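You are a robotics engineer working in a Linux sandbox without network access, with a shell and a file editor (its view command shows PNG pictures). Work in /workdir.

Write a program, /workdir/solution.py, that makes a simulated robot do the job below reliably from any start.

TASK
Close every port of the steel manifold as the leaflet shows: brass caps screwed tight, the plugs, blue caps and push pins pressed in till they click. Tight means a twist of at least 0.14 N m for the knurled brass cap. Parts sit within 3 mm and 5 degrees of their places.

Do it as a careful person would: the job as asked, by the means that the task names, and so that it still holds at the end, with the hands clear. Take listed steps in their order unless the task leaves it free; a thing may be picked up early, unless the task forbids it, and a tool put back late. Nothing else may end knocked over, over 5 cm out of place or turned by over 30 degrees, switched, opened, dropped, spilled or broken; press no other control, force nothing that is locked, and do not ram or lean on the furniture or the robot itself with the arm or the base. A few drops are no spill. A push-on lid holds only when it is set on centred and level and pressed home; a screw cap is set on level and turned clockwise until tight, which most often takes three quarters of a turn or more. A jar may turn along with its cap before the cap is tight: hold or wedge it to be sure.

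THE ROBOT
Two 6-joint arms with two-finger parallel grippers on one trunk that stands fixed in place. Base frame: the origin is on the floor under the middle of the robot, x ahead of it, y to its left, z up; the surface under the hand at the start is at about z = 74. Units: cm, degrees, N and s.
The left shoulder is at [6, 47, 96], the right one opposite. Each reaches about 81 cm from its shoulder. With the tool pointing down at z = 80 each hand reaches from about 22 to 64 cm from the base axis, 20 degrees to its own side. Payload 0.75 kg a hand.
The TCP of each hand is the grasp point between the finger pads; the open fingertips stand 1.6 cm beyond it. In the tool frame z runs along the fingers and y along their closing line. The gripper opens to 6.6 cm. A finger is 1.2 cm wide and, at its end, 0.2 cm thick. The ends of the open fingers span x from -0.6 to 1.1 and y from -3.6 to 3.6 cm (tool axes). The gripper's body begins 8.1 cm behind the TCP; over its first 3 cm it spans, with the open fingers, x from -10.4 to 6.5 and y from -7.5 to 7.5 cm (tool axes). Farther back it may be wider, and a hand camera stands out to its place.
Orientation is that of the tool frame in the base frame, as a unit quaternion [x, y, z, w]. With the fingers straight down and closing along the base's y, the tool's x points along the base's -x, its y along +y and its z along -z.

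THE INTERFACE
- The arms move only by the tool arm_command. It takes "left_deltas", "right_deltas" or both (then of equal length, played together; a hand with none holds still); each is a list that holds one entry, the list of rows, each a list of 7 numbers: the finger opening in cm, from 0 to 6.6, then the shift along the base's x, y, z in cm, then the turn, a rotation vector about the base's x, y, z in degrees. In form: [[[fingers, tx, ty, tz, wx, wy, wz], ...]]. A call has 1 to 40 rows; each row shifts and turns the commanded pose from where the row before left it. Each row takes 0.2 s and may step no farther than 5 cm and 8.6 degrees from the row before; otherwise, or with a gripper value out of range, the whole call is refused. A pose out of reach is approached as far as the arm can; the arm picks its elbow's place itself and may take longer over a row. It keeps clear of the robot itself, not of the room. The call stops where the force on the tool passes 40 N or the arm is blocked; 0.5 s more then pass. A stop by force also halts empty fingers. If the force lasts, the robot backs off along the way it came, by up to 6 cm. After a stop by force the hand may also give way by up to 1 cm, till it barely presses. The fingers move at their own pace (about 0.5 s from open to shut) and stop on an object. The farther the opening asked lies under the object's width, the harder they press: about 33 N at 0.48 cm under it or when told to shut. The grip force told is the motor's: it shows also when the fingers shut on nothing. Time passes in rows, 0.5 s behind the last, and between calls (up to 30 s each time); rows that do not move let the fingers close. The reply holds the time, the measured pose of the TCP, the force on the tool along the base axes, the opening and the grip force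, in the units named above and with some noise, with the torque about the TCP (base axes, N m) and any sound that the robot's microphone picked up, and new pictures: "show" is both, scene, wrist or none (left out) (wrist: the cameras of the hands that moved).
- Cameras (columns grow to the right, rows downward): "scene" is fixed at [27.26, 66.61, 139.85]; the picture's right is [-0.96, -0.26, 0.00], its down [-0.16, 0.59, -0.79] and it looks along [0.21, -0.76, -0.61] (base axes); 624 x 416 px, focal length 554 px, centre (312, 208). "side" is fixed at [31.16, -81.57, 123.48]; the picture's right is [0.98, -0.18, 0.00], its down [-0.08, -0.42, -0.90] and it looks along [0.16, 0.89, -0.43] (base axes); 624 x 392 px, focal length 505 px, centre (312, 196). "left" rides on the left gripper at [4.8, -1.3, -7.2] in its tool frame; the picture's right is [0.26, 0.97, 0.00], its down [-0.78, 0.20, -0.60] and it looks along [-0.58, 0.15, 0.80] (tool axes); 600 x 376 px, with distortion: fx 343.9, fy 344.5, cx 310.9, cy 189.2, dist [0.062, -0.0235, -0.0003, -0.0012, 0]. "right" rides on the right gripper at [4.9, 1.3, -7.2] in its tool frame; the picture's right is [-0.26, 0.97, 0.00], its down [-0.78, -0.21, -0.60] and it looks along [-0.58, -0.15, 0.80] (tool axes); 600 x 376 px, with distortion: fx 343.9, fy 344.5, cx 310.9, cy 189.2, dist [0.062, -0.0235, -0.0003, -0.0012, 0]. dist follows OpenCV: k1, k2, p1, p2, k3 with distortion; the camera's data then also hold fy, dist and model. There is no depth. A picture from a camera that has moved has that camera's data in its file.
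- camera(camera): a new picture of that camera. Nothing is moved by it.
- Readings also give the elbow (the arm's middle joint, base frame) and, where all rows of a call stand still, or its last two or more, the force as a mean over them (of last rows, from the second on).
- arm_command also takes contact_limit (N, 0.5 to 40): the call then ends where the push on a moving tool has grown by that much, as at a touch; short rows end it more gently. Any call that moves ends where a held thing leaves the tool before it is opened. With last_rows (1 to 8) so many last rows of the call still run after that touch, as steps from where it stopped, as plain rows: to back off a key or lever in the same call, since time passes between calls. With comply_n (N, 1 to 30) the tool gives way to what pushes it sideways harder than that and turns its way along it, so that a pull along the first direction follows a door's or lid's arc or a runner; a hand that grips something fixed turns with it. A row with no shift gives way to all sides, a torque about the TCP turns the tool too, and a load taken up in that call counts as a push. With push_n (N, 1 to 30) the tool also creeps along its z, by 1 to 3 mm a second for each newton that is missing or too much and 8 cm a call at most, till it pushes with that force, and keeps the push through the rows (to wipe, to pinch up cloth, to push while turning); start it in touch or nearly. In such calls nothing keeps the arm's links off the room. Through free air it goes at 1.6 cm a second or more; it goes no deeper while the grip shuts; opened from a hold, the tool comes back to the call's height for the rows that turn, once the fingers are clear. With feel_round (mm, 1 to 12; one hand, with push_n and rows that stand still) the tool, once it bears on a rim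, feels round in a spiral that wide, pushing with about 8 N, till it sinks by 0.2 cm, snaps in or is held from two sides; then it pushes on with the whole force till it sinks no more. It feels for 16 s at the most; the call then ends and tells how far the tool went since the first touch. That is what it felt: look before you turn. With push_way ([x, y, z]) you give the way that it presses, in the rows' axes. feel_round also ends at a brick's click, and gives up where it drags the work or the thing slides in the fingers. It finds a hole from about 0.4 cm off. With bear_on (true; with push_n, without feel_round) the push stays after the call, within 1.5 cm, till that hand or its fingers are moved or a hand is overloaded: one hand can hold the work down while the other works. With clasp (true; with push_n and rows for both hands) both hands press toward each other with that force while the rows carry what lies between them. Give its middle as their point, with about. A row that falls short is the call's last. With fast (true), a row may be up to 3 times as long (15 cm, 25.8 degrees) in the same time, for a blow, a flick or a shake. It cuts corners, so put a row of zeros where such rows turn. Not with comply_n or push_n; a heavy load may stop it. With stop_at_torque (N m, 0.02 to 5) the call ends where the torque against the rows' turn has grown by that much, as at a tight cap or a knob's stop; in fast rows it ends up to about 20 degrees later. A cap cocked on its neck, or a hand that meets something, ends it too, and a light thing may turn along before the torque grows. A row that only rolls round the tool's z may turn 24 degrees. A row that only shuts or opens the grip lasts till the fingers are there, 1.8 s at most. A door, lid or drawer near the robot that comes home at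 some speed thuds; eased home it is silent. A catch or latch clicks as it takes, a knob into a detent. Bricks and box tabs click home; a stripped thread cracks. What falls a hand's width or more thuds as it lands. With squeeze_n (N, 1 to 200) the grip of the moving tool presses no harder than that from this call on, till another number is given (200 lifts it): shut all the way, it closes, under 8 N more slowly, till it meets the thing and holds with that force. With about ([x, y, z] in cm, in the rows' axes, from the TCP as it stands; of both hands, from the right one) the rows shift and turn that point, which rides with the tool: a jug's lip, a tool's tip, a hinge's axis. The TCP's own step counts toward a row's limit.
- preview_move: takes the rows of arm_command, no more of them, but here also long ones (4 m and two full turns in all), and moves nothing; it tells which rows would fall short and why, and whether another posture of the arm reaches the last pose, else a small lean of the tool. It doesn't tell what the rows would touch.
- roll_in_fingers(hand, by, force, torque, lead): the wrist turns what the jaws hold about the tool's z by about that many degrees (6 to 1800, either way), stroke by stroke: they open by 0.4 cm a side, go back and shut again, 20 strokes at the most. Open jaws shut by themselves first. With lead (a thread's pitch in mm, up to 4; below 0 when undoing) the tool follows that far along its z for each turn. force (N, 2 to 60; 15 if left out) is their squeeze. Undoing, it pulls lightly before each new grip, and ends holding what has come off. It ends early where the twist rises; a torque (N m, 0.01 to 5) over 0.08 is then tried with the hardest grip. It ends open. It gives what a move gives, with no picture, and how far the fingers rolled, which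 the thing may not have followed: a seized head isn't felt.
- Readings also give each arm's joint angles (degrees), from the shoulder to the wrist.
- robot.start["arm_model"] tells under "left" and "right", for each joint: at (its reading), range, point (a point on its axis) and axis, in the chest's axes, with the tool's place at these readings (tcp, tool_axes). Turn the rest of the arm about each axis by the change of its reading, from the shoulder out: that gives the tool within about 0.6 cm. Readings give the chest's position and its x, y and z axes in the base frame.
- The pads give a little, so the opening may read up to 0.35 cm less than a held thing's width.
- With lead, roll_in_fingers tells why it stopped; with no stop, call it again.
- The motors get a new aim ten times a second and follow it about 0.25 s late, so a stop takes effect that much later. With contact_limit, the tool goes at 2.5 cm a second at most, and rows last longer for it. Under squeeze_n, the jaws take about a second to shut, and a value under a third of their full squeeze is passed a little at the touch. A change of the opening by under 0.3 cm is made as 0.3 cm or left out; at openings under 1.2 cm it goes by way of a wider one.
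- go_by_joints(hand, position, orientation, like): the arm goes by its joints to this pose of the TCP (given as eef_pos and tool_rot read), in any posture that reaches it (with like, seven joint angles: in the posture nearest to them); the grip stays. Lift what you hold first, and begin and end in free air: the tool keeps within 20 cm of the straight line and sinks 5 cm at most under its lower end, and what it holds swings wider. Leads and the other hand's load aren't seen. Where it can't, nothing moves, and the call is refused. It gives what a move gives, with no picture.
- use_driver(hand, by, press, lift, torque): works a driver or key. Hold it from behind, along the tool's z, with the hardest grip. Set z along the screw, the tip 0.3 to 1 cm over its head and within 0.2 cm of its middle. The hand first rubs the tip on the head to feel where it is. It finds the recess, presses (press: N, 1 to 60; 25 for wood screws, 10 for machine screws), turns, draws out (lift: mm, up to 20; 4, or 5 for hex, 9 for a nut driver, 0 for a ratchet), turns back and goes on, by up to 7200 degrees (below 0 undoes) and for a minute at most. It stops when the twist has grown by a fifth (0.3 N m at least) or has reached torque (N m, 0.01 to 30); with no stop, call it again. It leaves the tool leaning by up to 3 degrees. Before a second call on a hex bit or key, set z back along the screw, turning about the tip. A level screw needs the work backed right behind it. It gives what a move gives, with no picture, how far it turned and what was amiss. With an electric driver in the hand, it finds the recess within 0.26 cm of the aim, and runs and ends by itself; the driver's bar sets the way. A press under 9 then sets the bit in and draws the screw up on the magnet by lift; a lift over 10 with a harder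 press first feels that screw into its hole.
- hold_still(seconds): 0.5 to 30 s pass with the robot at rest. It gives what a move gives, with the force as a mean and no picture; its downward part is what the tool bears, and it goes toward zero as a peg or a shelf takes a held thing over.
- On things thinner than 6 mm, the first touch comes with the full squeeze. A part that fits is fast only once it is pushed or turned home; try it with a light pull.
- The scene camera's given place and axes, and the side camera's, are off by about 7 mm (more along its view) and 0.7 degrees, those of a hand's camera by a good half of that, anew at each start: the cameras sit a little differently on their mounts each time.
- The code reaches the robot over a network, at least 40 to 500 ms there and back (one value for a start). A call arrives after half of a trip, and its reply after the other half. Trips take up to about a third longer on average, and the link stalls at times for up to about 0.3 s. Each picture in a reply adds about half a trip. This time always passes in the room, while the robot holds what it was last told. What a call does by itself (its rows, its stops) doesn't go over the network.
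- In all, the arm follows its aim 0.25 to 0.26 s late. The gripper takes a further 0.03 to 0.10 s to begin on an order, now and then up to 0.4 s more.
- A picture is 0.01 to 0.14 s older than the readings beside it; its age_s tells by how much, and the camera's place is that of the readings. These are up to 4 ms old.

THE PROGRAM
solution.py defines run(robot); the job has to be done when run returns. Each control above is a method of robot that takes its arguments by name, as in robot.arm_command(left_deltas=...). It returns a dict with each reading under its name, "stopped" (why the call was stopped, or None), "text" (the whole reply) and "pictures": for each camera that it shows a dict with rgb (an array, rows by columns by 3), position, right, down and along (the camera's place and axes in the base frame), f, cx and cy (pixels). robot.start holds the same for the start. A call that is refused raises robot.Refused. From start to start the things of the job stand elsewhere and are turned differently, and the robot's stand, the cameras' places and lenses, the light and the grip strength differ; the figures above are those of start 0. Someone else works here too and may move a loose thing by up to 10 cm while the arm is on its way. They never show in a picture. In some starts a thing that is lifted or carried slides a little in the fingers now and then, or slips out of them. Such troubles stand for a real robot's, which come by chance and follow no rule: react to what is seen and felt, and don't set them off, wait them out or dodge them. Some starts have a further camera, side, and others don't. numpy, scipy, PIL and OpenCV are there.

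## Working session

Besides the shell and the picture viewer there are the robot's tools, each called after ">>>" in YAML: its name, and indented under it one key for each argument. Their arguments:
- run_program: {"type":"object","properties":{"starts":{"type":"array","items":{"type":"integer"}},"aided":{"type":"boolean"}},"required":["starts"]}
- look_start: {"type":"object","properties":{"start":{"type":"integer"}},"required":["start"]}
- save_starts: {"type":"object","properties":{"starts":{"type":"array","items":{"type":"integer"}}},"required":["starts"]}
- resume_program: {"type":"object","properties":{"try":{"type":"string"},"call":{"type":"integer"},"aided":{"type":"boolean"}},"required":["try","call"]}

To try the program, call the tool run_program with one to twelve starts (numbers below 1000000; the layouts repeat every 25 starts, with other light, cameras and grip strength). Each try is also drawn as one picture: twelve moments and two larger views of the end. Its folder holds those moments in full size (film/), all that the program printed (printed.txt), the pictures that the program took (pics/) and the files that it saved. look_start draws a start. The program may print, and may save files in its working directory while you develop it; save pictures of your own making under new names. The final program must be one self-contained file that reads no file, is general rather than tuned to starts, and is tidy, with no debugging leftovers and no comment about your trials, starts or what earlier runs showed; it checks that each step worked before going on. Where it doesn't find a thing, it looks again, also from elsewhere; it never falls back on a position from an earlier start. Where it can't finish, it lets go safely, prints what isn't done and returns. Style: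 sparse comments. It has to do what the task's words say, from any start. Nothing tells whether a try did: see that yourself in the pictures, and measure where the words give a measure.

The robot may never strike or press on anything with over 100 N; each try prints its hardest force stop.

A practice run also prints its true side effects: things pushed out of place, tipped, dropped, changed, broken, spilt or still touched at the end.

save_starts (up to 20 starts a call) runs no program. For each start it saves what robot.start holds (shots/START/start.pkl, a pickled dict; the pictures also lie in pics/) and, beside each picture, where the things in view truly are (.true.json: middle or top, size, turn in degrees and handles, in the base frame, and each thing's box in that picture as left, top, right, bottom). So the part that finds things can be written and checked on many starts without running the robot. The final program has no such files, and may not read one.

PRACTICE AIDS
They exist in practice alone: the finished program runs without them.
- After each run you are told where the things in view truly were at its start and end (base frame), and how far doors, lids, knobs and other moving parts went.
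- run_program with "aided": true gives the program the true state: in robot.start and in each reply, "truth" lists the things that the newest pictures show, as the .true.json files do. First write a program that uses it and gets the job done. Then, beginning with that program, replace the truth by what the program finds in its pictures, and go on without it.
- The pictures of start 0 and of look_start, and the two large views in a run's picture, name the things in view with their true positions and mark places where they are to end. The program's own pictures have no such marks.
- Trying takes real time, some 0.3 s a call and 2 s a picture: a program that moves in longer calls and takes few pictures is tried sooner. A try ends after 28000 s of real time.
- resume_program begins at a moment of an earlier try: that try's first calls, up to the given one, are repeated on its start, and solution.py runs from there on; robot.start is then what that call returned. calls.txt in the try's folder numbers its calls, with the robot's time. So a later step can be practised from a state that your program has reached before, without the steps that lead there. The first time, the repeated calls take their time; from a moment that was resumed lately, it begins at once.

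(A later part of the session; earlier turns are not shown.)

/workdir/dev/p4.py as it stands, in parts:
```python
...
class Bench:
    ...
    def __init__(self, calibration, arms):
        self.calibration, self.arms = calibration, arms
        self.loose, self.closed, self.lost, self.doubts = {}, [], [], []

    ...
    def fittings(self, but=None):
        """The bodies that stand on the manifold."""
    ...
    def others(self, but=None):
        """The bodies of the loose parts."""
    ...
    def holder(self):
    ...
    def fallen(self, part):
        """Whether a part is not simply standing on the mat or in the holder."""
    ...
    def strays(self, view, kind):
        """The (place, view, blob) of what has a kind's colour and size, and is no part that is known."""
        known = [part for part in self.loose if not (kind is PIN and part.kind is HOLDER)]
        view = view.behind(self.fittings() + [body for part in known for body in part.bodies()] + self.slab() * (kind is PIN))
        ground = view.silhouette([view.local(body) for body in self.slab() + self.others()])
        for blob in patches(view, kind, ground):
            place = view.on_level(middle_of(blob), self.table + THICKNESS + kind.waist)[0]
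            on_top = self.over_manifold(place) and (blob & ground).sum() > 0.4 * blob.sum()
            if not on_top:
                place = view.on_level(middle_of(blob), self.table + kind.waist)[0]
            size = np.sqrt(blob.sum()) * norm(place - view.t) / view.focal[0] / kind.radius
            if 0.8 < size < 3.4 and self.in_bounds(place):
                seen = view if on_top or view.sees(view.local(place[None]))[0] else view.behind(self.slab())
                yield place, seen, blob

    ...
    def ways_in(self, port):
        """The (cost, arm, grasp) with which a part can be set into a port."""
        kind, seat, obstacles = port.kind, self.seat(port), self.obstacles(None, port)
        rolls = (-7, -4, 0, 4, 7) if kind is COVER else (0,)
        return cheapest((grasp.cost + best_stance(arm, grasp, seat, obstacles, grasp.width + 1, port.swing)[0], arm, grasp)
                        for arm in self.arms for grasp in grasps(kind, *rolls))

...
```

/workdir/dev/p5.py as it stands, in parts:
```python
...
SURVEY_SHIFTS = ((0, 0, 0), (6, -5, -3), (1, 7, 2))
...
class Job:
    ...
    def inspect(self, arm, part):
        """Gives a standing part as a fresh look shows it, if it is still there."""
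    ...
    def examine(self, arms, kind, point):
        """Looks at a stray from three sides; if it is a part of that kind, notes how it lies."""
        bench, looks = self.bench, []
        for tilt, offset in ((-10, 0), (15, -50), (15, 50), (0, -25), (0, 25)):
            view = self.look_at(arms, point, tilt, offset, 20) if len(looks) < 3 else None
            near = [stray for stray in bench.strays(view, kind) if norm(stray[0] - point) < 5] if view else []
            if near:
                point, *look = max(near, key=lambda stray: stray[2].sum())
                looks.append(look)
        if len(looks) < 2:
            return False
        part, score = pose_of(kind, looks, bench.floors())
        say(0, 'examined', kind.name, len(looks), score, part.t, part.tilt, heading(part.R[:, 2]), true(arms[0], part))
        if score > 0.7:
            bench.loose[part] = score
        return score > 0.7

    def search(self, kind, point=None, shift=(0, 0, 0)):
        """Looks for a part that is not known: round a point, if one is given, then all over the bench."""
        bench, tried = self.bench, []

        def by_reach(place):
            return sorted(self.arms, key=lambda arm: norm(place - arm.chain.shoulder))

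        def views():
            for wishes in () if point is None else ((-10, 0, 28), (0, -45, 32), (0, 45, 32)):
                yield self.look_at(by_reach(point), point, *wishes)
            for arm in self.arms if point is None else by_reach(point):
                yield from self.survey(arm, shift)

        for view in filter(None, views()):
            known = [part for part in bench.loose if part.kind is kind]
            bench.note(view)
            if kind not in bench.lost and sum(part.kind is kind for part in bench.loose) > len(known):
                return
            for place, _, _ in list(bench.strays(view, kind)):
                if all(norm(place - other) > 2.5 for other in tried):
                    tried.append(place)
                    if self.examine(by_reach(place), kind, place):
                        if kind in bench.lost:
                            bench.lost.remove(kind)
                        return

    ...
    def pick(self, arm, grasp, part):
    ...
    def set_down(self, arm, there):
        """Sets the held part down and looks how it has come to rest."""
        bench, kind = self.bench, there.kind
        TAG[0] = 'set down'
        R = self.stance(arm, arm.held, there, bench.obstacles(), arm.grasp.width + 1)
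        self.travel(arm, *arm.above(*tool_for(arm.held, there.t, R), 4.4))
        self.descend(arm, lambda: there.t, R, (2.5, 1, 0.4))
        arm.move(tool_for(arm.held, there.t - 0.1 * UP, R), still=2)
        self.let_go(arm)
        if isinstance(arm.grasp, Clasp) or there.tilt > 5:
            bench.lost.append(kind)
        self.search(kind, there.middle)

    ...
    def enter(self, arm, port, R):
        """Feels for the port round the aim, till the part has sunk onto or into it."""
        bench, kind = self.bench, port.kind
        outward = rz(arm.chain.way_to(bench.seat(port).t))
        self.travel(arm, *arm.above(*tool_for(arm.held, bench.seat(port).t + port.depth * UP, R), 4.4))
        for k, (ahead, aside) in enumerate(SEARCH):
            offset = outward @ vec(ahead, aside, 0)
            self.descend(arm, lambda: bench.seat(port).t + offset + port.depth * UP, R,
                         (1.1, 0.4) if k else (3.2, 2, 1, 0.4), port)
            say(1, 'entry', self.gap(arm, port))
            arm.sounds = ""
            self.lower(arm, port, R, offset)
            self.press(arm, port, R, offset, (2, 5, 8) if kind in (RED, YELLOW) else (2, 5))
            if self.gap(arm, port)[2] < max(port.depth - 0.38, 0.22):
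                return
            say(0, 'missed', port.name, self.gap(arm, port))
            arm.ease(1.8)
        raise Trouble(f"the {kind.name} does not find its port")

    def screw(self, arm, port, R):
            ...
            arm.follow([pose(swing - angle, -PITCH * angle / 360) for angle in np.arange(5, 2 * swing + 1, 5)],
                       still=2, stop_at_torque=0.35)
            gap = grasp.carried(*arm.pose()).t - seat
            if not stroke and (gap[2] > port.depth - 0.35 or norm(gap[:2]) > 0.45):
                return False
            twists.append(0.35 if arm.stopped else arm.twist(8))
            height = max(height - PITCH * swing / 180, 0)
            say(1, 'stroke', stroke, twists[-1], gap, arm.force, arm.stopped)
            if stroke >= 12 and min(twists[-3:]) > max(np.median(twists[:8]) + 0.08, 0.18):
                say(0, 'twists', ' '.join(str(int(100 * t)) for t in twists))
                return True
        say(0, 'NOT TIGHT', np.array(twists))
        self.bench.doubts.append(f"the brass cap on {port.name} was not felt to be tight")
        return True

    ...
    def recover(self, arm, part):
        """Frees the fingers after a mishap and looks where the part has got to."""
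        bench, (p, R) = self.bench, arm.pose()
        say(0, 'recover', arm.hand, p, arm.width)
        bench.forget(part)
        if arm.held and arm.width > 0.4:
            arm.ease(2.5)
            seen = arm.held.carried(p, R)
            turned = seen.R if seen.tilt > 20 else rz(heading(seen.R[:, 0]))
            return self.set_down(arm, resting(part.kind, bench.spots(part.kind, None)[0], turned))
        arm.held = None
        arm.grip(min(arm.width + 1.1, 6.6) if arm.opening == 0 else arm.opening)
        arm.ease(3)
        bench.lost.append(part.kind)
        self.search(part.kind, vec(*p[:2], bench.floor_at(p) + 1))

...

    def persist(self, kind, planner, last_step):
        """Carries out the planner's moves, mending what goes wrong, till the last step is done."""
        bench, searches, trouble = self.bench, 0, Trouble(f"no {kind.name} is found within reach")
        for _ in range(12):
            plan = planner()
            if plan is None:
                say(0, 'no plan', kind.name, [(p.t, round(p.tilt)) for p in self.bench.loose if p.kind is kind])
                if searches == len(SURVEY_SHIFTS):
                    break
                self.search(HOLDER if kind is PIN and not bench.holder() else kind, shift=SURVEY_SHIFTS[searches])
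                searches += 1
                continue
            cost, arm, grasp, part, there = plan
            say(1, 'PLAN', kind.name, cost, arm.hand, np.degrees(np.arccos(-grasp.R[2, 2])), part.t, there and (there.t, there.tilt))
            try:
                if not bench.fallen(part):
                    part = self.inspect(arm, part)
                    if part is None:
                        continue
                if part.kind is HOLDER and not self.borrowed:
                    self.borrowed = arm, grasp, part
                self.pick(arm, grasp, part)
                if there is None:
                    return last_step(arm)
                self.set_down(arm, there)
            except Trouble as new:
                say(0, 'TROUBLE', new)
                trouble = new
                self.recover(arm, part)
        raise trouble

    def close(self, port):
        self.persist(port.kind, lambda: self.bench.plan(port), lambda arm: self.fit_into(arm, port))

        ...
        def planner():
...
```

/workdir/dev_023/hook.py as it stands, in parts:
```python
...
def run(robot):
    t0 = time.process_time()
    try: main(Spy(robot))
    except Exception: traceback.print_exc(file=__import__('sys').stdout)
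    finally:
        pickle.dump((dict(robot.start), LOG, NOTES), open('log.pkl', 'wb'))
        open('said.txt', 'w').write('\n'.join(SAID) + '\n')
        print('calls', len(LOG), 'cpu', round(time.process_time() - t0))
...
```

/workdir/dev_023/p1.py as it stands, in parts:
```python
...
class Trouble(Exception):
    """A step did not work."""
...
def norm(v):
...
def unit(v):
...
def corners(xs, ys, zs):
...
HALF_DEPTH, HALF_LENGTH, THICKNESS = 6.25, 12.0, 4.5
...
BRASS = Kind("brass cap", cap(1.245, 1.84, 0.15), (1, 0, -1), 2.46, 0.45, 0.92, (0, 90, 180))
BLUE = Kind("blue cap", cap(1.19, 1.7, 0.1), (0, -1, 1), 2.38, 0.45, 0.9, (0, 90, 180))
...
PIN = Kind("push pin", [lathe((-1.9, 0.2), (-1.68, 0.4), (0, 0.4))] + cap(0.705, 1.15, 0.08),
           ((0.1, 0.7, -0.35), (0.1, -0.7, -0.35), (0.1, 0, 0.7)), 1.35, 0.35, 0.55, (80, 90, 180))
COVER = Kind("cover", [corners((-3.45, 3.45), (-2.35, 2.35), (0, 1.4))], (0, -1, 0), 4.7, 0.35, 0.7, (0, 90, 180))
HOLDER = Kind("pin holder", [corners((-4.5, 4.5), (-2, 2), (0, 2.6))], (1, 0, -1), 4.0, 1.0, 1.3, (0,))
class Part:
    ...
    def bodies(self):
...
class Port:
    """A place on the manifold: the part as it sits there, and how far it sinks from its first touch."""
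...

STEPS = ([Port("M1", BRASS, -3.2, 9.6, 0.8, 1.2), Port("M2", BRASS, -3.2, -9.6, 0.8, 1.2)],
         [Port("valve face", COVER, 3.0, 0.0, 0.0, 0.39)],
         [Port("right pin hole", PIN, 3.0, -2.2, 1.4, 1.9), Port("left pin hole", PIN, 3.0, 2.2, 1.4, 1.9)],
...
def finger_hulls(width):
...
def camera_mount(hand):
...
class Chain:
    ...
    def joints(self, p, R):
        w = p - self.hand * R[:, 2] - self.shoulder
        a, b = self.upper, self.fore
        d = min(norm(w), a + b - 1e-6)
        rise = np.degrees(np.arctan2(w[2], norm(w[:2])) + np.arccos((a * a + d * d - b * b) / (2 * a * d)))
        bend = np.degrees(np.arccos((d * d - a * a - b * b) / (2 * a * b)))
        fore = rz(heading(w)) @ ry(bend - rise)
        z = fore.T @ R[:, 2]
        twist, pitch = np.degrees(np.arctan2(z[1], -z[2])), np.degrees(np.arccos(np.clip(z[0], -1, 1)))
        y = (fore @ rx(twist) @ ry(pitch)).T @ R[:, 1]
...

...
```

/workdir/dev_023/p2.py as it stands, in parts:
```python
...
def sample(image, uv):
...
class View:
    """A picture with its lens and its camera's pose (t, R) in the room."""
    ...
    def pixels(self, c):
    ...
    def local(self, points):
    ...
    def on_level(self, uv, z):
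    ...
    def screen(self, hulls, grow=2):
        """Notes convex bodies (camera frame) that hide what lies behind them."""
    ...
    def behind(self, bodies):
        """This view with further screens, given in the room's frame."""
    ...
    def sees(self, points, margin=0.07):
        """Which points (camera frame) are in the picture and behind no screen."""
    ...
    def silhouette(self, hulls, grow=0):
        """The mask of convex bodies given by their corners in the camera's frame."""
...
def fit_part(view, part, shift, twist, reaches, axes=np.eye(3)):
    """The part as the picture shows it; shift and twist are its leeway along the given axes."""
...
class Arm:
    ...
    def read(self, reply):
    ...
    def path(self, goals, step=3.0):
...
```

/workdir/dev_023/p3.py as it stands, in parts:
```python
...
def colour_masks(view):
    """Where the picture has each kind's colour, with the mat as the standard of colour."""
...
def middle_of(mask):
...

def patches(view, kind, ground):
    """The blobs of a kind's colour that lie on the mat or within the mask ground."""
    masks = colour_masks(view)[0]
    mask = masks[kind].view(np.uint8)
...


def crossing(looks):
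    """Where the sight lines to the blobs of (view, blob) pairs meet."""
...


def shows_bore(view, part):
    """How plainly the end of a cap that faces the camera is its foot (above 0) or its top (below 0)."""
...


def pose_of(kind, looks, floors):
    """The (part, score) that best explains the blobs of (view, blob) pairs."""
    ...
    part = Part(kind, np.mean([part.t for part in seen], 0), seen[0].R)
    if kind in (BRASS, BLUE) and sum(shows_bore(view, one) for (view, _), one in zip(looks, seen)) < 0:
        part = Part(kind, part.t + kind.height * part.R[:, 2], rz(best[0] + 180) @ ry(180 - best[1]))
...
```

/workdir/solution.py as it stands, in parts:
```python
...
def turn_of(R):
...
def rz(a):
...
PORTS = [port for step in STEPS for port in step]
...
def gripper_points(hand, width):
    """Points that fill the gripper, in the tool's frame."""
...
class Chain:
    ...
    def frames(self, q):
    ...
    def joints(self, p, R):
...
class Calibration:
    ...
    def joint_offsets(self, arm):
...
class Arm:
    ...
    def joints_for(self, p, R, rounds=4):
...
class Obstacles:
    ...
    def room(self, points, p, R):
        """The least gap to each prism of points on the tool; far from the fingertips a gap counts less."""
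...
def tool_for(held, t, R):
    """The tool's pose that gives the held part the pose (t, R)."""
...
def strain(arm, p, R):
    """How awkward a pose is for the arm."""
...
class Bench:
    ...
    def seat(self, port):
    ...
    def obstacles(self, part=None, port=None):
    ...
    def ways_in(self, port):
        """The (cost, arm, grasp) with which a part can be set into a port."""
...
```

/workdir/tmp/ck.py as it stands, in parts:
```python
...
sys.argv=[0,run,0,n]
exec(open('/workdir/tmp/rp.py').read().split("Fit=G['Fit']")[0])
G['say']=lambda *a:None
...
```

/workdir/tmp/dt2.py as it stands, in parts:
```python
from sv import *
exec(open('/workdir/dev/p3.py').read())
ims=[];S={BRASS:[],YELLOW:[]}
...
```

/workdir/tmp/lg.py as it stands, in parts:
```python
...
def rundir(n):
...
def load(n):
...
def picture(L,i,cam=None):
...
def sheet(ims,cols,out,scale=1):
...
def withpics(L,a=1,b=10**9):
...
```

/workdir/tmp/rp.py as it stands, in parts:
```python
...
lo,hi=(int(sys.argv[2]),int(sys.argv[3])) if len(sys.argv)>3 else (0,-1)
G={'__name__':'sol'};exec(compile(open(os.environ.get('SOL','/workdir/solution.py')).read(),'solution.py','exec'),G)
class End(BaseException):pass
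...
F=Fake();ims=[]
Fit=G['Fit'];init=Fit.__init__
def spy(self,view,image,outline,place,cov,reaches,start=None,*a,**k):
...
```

View /workdir/tmp/a.png

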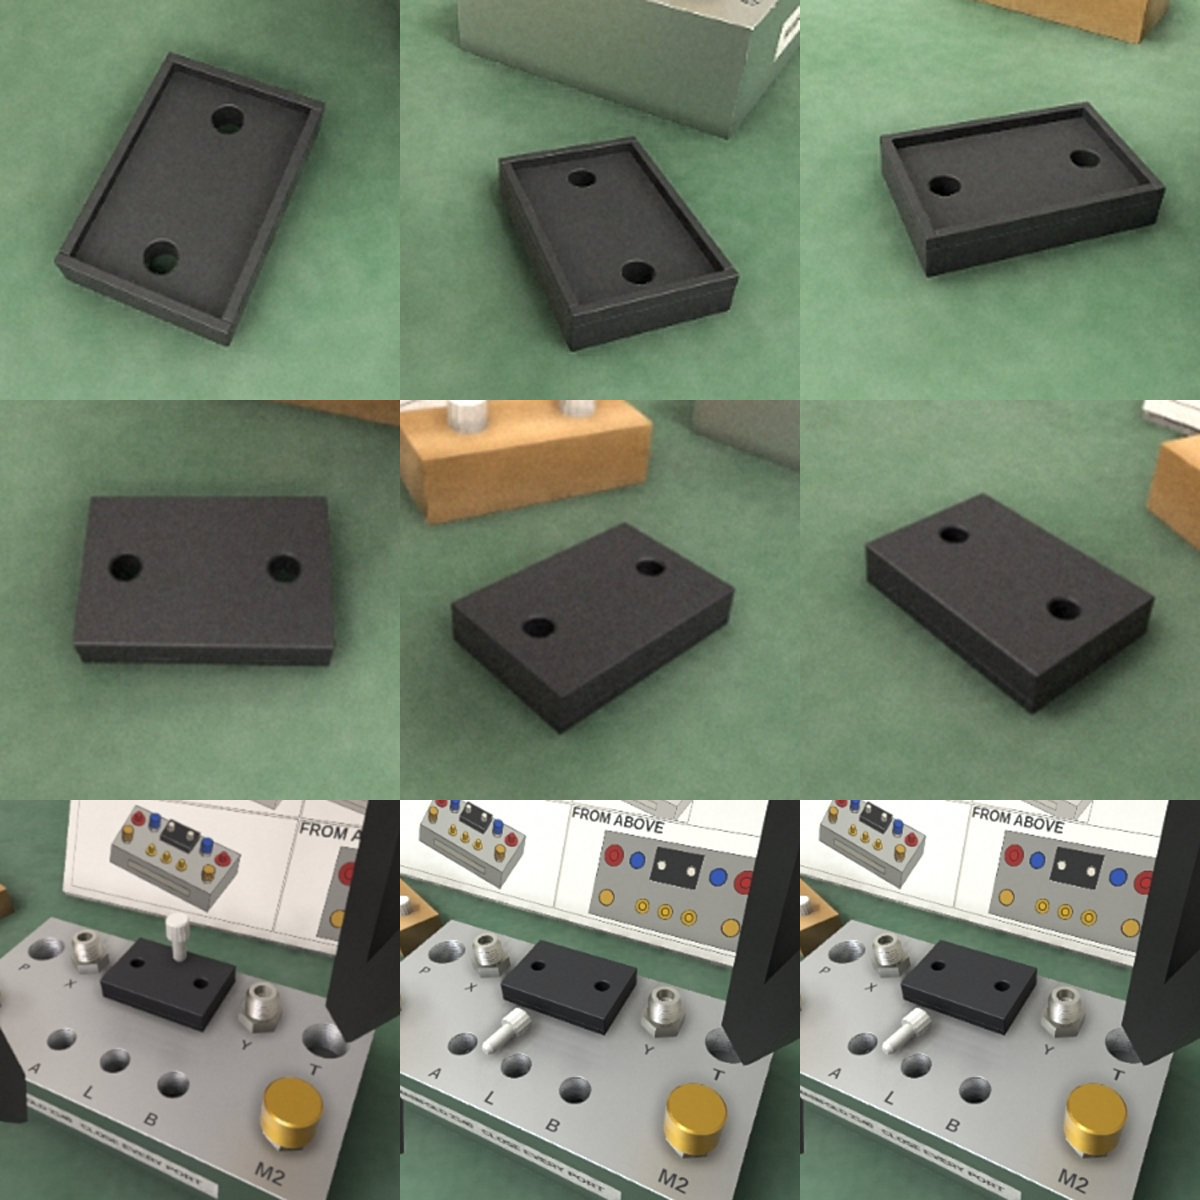

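```bash
cd /workdir; cat > tmp/v.py <<'E'
import sys;sys.path.insert(0,'/workdir/tmp')
from lg import *
def say(*a):pass
for f in('p1','p2','p3','p4'):exec(open(f'/workdir/dev/{f}.py').read())
def view_of(L,i):
    i=min(withpics(L),key=lambda k:abs(k-i-.1));p=picture(L,i);v=View(p);t,R=camera_mount(p['cam'])
    v.screen([(h-t)@R for h in finger_hulls(L[i-1][3][p['cam']+'_grip_width'])],10);return v
E
cat > tmp/q.py <<'E'
from v import *
ims=[]
for r,I in(('25_203',(533,549,578,660,674)),('25_204',(506,522,636,658))):
    st,L,N=load(r)
    for i in I:
        v=view_of(L,i);m=colour_masks(v)[0][PIN];im=v.rgb.astype(np.uint8)[:,:,::-1].copy()
        c=cv2.findContours(m.view(np.uint8),cv2.RETR_LIST,cv2.CHAIN_APPROX_SIMPLE)[0];cv2.drawContours(im,c,-1,(255,0,255),1)
        ims.append(np.ascontiguousarray(im[::-1,::-1]))
sheet(ims,3,'/workdir/tmp/a.png',.7)
E
cd tmp; python3 q.py
```

```text
(no output)
```

View /workdir/tmp/a.png

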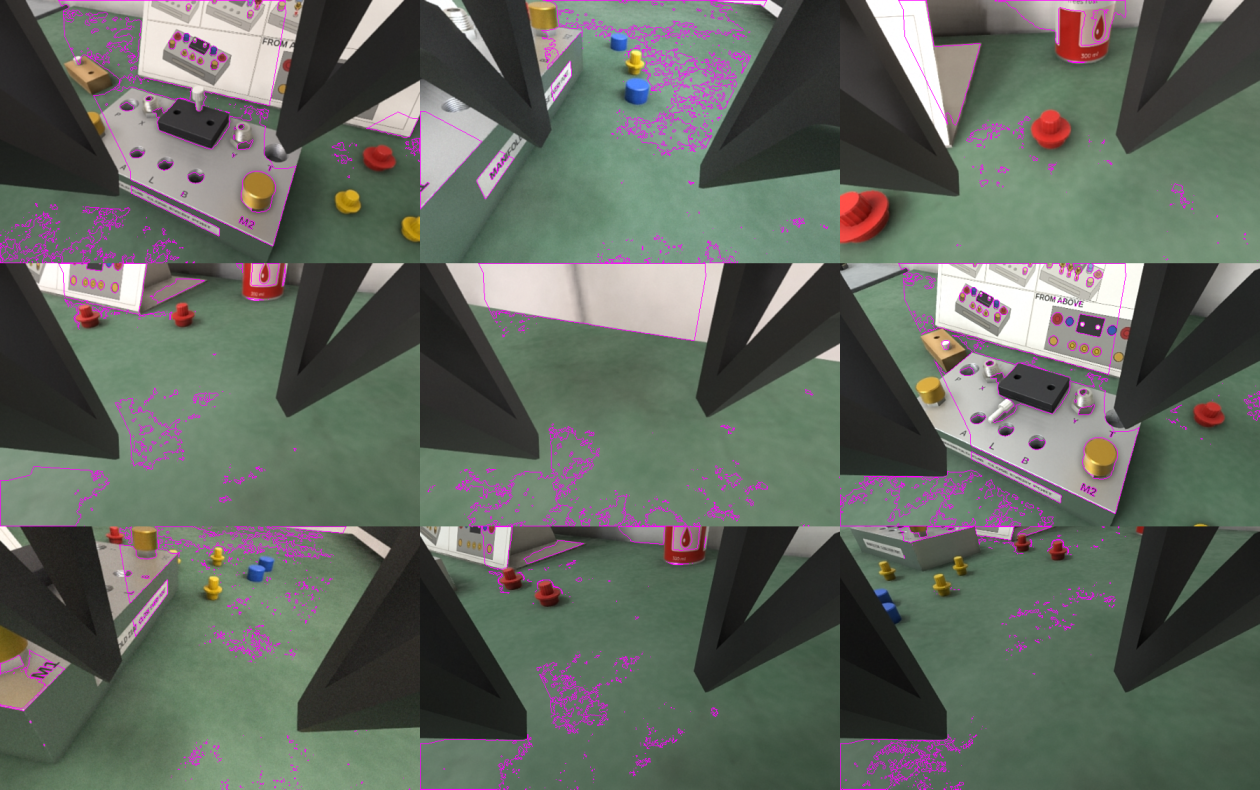

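```bash
cd /workdir; cat > tmp/at.py <<'E'
"""exec'd helper: replay(run,n) -> (G, job, frames)"""
import sys,os; sys.path.insert(0,'/workdir/tmp')
from lg import *
def replay(run,n,sol=None):
    os.environ['SOL']=sol or rundir(run)+'/solution.py'
    sys.argv=[0,run,0,n];E={}
    exec(open('/workdir/tmp/rp.py').read().split("Fit=G['Fit']")[0],E)
    G=E['G'];G['say']=lambda *a:None
    try:G['main'](G['Spy'](E['F']))
    except E['End']:
        tb=sys.exc_info()[2];frames=[]
        while tb:frames.append(tb.tb_frame);tb=tb.tb_next
    job=next(f.f_locals['job'] for f in frames if 'job' in f.f_locals)
    return G,job,{f.f_code.co_name:f.f_locals for f in frames}
E
cat > tmp/q.py <<'E'
from at import *
for run,n in(('25_203',454),('25_204',427)):
    G,job,fr=replay(run,n);globals().update({k:v for k,v in G.items() if k[0]!='_'})
    arm=job.arms[0];b=job.bench;port=PORTS[2];seat=b.seat(port);obs=b.obstacles(None,port)
    print('offs',job.calibration.joint_offsets(arm),'held-grasp',arm.held.t-arm.grasp.t,turn_of(arm.held.R@arm.grasp.R.T))
    for h in(arm.grasp,arm.held):
        for R0 in(seat.R,seat.R@rz(180)):
            p,R=tool_for(h,seat.t,R0);q=arm.chain.joints(p,R)
            if q[1]<90 and abs(q[5])<160:print(' ',q,arm.joints_for(p,R),strain(arm,p,R),np.sort(obs.room(gripper_points(arm.hand,5.7),p,R))[:2])
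    for c,a,g in b.ways_in(port)[:8]:print('   ',round(c,1),a.hand,round(np.degrees(np.arccos(-g.R[2,2]))),round(np.degrees(g.R[1,2])),g.t)
E
cd tmp; python3 q.py
```

```text
offs [ 0.24 -0.   -0.39 -2.97 -1.15 -1.7 ] held-grasp [-0.2   0.11 -0.25] [-4.84  0.81  4.2 ]
  [ -49.65   79.24   11.25   28.49  125.11 -127.04] [ -49.79   79.4    11.25   31.7   126.38 -125.02] inf [0.28 0.74]
  [-30.34  66.6   37.21 -43.38  54.69  82.3 ] [-30.66  66.57  37.59 -40.55  55.73  84.13] 3.785978157479671 [0.25 0.28]
  [ -50.72   79.56   11.25   32.13  122.1  -130.12] [ -50.86   79.71   11.25   35.33  123.36 -128.11] inf [0.27 0.3 ]
  [-29.29  79.85  11.25 -41.28  69.33  70.31] [-29.62  78.77  13.73 -38.68  69.55  72.85] inf [0.25 0.27]
    9.6 right 41 -7 [-0.76  0.1   3.98]
    9.6 right 44 -7 [-0.58  0.1   4.06]
    9.8 right 48 -7 [0.47 0.1  3.17]
    10.4 left 44 7 [-0.58 -0.1   4.06]
    11.1 left 41 7 [-0.76 -0.1   3.98]
    11.4 right 44 -7 [0.36 0.1  3.15]
    12.1 left 48 7 [ 0.47 -0.1   3.17]
    12.8 right 44 -4 [-0.69  0.04  3.94]
offs [-1.1   0.25 -0.5   1.35 -2.38 -0.39] held-grasp [-0.17  0.03 -0.07] [-1.45  0.06  0.74]
  [ -49.39   79.24   11.25   28.71  124.95 -126.65] [ -48.35   79.31   11.25   27.34  127.73 -126.32] inf [0.28 0.74]
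  [-29.99  67.79  34.78 -42.9   55.89  81.65] [-28.7   67.16  36.18 -44.61  57.8   82.63] 4.873090862196745 [0.25 0.28]
  [ -49.72   79.33   11.25   29.59  123.91 -127.17] [ -48.69   79.4    11.25   28.22  126.7  -126.83] inf [0.21 0.56]
  [-29.65  70.29  29.96 -42.35  59.24  79.54] [-28.36  69.54  31.62 -44.06  61.05  80.59] inf [0.19 0.21]
    10.3 right 44 -7 [-0.58  0.1   4.06]
    11.0 right 41 -7 [-0.76  0.1   3.98]
    11.5 left 44 7 [-0.58 -0.1   4.06]
    11.6 right 48 -7 [0.47 0.1  3.17]
    14.3 right 52 -7 [0.57 0.1  3.18]
    14.7 left 41 7 [-0.76 -0.1   3.98]
    16.1 right 48 -4 [-0.53  0.04  4.02]
```

```bash
cd /workdir; for f in runs/019_start1{07,08,10,11} runs/025_start20?; do echo == $f; grep -A1 -E "gripped 4\.[5-7]" $f/said.txt | grep -v '^--' | paste - - | sed -E 's/ +/ /g' | sed -E 's/^(\[[0-9]+\]) gripped ([0-9.]+).*held ([0-9. ]+) \[([^]]*)\].*tilt/\1 \2 fit \3 \4 truetilt/' | head -7; done
```

```text
== runs/019_start107
[338] 4.65 fit 1 129 0.9  0. 0.01 -0.02 -0.03 0.07 0.2  truetilt 1
== runs/019_start108
[339] 4.62 fit 1 128 0.9  0. 0.01 -0.02 0.04 0.26 0.17 truetilt 0
== runs/019_start110
[352] 4.64 fit 1 66 0.89 -0.03 0. 0. -0.16 0.32 0.05 truetilt 0
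[384] 4.64 fit 1 109 0.79  0. -0.01 -0.01 0.31 0.28 -0.19 truetilt 0
== runs/019_start111
[360] 4.72 fit 1 112 0.78  0.01 0.02 -0.05 0.52 0.48 0.64 truetilt 0
== runs/025_start202
[484] 4.66 fit 1 107 0.74  0.02 -0.04 0.02 0.38 1.02 0.64 truetilt 1
[515] 4.62 fit 1 69 0.88  0.01 -0. -0.01 0.04 0.09 -0.06 truetilt 180
[546] 4.62 fit 1 120 0.86 -0.07 0.02 0.01 -0.88 0.97 0.97 truetilt 179
[661] 4.66 fit 1 130 0.96 -0.16 0.06 -0.14 -4.04 0.39 2.29 truetilt 176
[692] 4.66 fit 1 132 0.96 -0.12 0. -0.15 -3.44 0.2 3.41 truetilt 175
[723] 4.66 fit 1 133 0.93 -0.01 -0.02 -0.02 0.12 0.08 0.44 truetilt 180
[836] 4.7 fit 1 127 0.89 -0.04 0.02 -0.04 -0.11 0.28 -0.29 truetilt 180
== runs/025_start203
[452] 4.65 fit 1 111 0.85 -0.14 0.05 -0.23 -4.58 0.78 4.27 truetilt 6
[484] 4.69 fit 1 132 0.92 -0.03 0.01 0. -0.11 -0.07 -0.42 truetilt 0
== runs/025_start204
[425] 4.67 fit 1 114 0.82 -0.1 0.04 -0.03 -1.16 -0.03 0.61 truetilt 2
[458] 4.67 fit 1 123 0.85 -0.03 0. -0.04 -0.11 0.17 0.01 truetilt 0
```

```bash
cd /workdir; cat > tmp/q.py <<'E'
from v import *
ims=[]
for r,I in(('25_203',(533,535,537,549)),('25_204',(506,508,510,522))):
    st,L,N=load(r)
    for i in I:
        v=view_of(L,i);M,bright,_=colour_masks(v);im=v.rgb.astype(np.uint8)[:,:,::-1].copy()
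        g=cv2.GaussianBlur(v.grey,(0,0),.6)
        sur=cv2.medianBlur(g.astype(np.uint8),51)
        m=M[PIN]&(g>1.13*sur)
        m=cv2.morphologyEx(m.view(np.uint8),cv2.MORPH_OPEN,np.ones((3,3),np.uint8))
        c=cv2.findContours(m,cv2.RETR_LIST,cv2.CHAIN_APPROX_SIMPLE)[0];cv2.drawContours(im,c,-1,(255,0,255),1)
        ims.append(np.ascontiguousarray(im[::-1,::-1][40:340,150:450]))
sheet(ims,4,'/workdir/tmp/a.png',1.1)
E
cd tmp; python3 q.py
```

```text
(no output)
```

View /workdir/tmp/a.png

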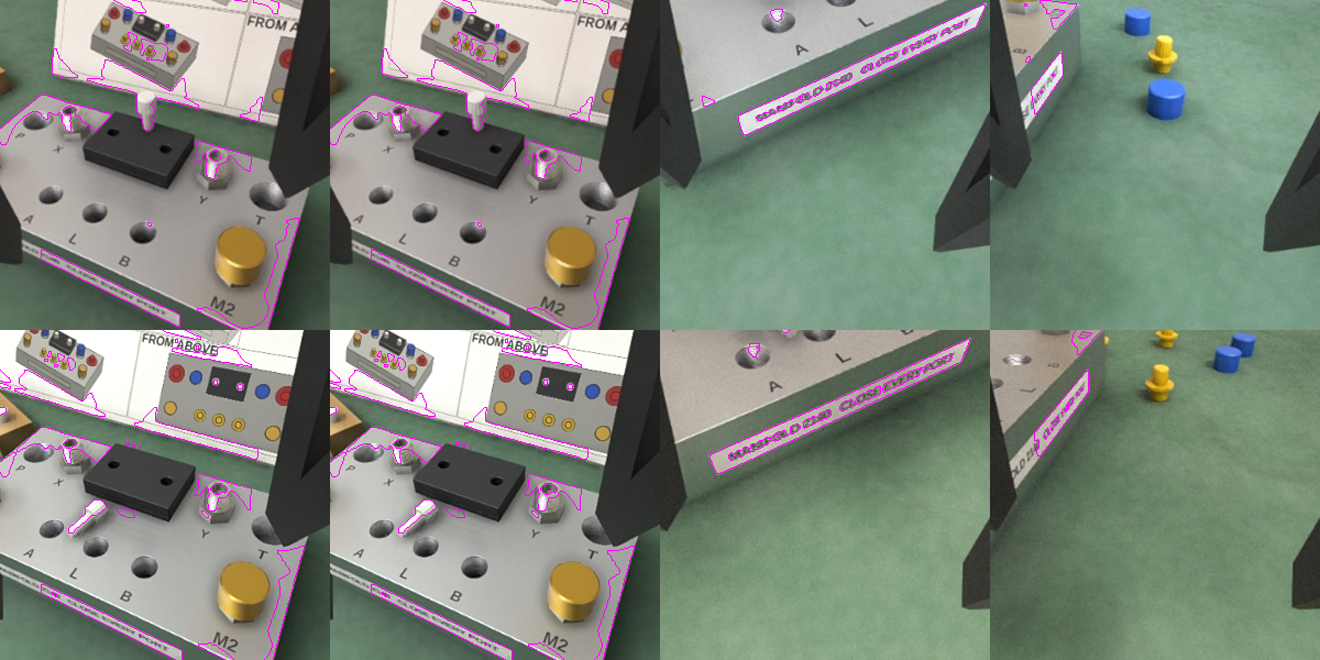

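```bash
cd /workdir; python3 - <<'E'
def sub(f,a,b,n=1):
    s=open('dev/'+f).read();assert a in s,(f,a);open('dev/'+f,'w').write(s.replace(a,b) if n==0 else s.replace(a,b,n))
sub('p1.py','''        w = p - self.hand * R[:, 2] - self.shoulder
        a, b = self.upper, self.fore
        d = min(norm(w), a + b - 1e-6)
''','''        """The joints for a pose, or for the nearest one that leaves the elbow bent."""
        w = p - self.hand * R[:, 2] - self.shoulder
        a, b = self.upper, self.fore
        d = min(norm(w), 0.9945 * (a + b))
''')
s=open('dev/p3.py').read()
s=s[:s.index('\ndef patches')]+'''def patches(view, kind, top, ground):
    """The blobs of a kind's colour that stand out from the mat, the manifold's top or other ground (both masks)."""
    masks, bright, _ = colour_masks(view)
    mask, top = masks[kind], top & masks[PIN]
    if kind is PIN and top.any():
        mask = mask & (~top | (bright > 1.16 * np.median(bright[top])))
    mask = cv2.morphologyEx(mask.view(np.uint8), cv2.MORPH_OPEN, np.ones((5, 5) if kind.oblong else (3, 3), np.uint8))
    mask = cv2.morphologyEx(mask, cv2.MORPH_CLOSE, np.ones((3, 3), np.uint8))
    for contour in cv2.findContours(mask, cv2.RETR_EXTERNAL, cv2.CHAIN_APPROX_SIMPLE)[0]:
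        if cv2.contourArea(contour) > 50:
            blob = cv2.drawContours(np.zeros_like(mask), [contour], 0, 1, -1)
            ring = (cv2.dilate(blob, np.ones((11, 11), np.uint8)) > blob) & ~view.hidden
            if ring.any() and (masks[None] | ground)[ring].mean() > 0.3 \\
                    and norm(view.rgb[blob > 0].mean(0) - view.rgb[ring].mean(0)) > 35:
                yield (blob > 0) & ~view.hidden


'''+s[s.index('def crossing'):]
a=s.index('def shows_bore');b=s.index('def pose_of')
s=s[:a]+'''def right_way_round(view, part):
    """Above 0 if the end of a hollow part that faces the camera looks as it should, below 0 if not."""
    kind = part.kind
    part = fit_part(view, part, (0.1, 0.1, 0.05), (0.01, 0.01, 3), (4, 3, 2))[0]
    facing = part.R[:, 2] @ unit(view.t - part.middle)
    face = corners(np.linspace(-3.2, 3.2, 65), np.linspace(-2.1, 2.1, 43), [kind.height * (facing > 0)])
    if kind is COVER:
        face = face[np.hypot(np.abs(face[:, 0]) - 2.2, face[:, 1]) > 0.85]
    else:
        face = face[np.hypot(face[:, 0], face[:, 1]) < kind.radius - 0.28]
    face = view.local(part.t + face @ part.R.T)
    visible = view.sees(face)
    if abs(facing) < 0.3 or visible.mean() < 0.6:
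        return 0.0
    shade = np.log(sample(cv2.GaussianBlur(view.rgb.max(-1), (0, 0), 0.8), view.pixels(face[visible])) + 10)
    hollowness = np.ptp(np.percentile(shade, (3, 97)))
    say(1, 'bore', facing, hollowness)
    return -facing * np.clip(np.log(hollowness / 0.33 + 1e-3), -1, 1)


'''+s[b:]
s=s.replace("if kind in (BRASS, BLUE) and sum(shows_bore(view, one)","if kind in (BRASS, BLUE, COVER) and sum(right_way_round(view, one)")
open('dev/p3.py','w').write(s)
s=open('dev/p4.py').read()
a=s.index("        known = [part for part in self.loose if not (kind is PIN");b=s.index("            place = view.on_level(middle_of(blob), self.table + THICKNESS")
s=s[:a]+'''        known = [part for part in self.loose if part.kind is not COVER and (kind, part.kind) != (PIN, HOLDER)]
        view = view.behind(self.fittings(VALVE_FACE) + [body for part in known for body in part.bodies()])
        slab = view.local(self.slab()[0])
        top, block = view.silhouette([slab[1::2]], 2), view.silhouette([slab], 2)
        ground = block | view.silhouette([view.local(body) for body in self.others()])
        if kind is PIN:
            view.hidden = view.hidden | block & ~top
        for blob in patches(view, kind, top, ground):
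'''+s[b:]
s=s.replace("self.loose, self.closed, self.lost, self.doubts = {}, [], [], []","self.loose, self.closed, self.lost, self.doubts = {}, [], set(), []")
s=s.replace("rolls = (-7, -4, 0, 4, 7) if","rolls = (-9, -7, -4, 0, 4, 7, 9) if")
open('dev/p4.py','w').write(s)
sub('p1.py','''STEPS = ([Port("M1"''','''VALVE_FACE = Port("valve face", COVER, 3.0, 0.0, 0.0, 0.39)
STEPS = ([Port("M1"''')
sub('p1.py','''         [Port("valve face", COVER, 3.0, 0.0, 0.0, 0.39)],''','''         [VALVE_FACE],''')
sub('p5.py','bench.lost.append(','bench.lost.add(',0)
sub('p5.py','''                        if kind in bench.lost:
                            bench.lost.remove(kind)
''','''                        bench.lost.discard(kind)
''')
sub('p5.py',"if stroke >= 12 and min(twists[-3:]) > max(np.median(twists[:8]) + 0.08, 0.18):","if stroke >= 13 and np.median(twists[-4:]) > max(np.median(twists[:8]) + 0.07, 0.18):")
sub('p5.py',"say(0, 'examined'","say(int(score < 0.7), 'examined'")
sub('p5.py',"say(0, 'missed'","say(int(k > 0), 'missed'")
sub('p5.py',"say(0, 'recover'","say(1, 'recover'")
sub('p5.py',"say(0, 'twists'","say(1, 'twists'")
s=open('dev/p5.py').read()
a=s.index("    def persist");b=s.index("    def close(")
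s=s[:a]+'''    def persist(self, kind, planner, last_step):
        """Carries out the planner's moves, mending what goes wrong, till the last step is done."""
        bench, shifts, mishap = self.bench, list(SURVEY_SHIFTS), None
        for _ in range(14):
            try:
                if mishap:
                    self.recover(*mishap)
                plan, mishap = planner(), None
                if plan is None:
                    say(0, 'no plan', kind.name, [(p.t, round(p.tilt)) for p in self.bench.loose if p.kind is kind])
                    if not shifts:
                        break
                    wanted = HOLDER if kind is PIN and not bench.holder() else kind
                    self.search(wanted, shift=shifts.pop(0))
                    continue
                cost, arm, grasp, part, there = plan
                say(1, 'PLAN', kind.name, cost, arm.hand, np.degrees(np.arccos(-grasp.R[2, 2])), part.t, there and (there.t, there.tilt))
                part = part if bench.fallen(part) else self.inspect(arm, part)
                if part is None:
                    continue
                if part.kind is HOLDER and not self.borrowed:
                    self.borrowed = arm, grasp, part
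                mishap = arm, part
                self.pick(arm, grasp, part)
                if there is None:
                    return last_step(arm)
                self.set_down(arm, there)
                mishap = None
            except Trouble as trouble:
                say(0, 'TROUBLE', str(trouble)[:100])
        raise Trouble(f"no {kind.name} could be brought to its place")

'''+s[b:]
open('dev/p5.py','w').write(s)
sub('hook.py',"except Exception: traceback.print_exc(file=__import__('sys').stdout)","except Trouble as t: print('FAILED', t)\n    except Exception: print(traceback.format_exc()[-900:])")
E
dev/mk p1.py p2.py p3.py p4.py p5.py
cat > tmp/q.py <<'E'
from at import *
import os
# hollowness on recorded examinations: replay the recorded program, evaluate with the new function
src=open('/workdir/dev/p3.py').read();new=src[src.index('def right_way_round'):src.index('def pose_of')]
for run,n in(('25_202',503),('25_203',83),('25_204',413)):
    sol=open(rundir(run)+'/solution.py').read()
    sol=sol.replace("    if kind in (BRASS, BLUE) and sum(shows_bore","    print(kind.name,best,[round(right_way_round(view, one),2) for (view, _), one in zip(looks, seen)])\n    if kind in (BRASS, BLUE) and sum(shows_bore").replace('def pose_of',new.replace("say(1, 'bore', facing, hollowness)","print(round(hollowness,2),end=' ')")+'def pose_of')
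    open('/tmp/s.py','w').write(sol);replay(run,n,'/tmp/s.py')
E
cd tmp; python3 q.py | sed 's/np.float[0-9]*//g; s/np.int64//g'
```

```text
0.03 0.03 0.03 brass cap (0, 0) [(0.88), (0.63), (0.61)]
0.61 0.74 1.0 cover (140, 0) [(-0.55), (-0.53), (-0.61)]
0.04 0.05 0.03 brass cap (4, 0) [(0.89), (0.64), (0.63)]
1.35 1.21 brass cap (20, 90) [(0.43), 0.0, (0.74)]
0.04 0.04 0.03 brass cap (8, 0) [(0.89), (0.64), (0.79)]
0.14 0.11 0.1 cover (80, 0) [(0.73), (0.63), (0.62)]
```

```bash
cd /workdir; ls runs/025_start202 runs/025_start202/film | head -40; ls runs | tail -5; du -sh runs; df -h /workdir | tail -1
```

```text
runs/025_start202:
calls.txt
film
film.png
log.pkl
pics
printed.txt
said.txt
solution.py

runs/025_start202/film:
00_0s.png
01_59s.png
02_136s.png
03_216s.png
04_342s.png
05_666s.png
06_824s.png
07_1142s.png
08_1410s.png
09_1736s.png
10_2366s.png
11_2566s.png
023_start106
024_start100
025_start202
025_start203
025_start204
3.0G	runs
/dev/vda        252G  4.7G   77G   6% /
```

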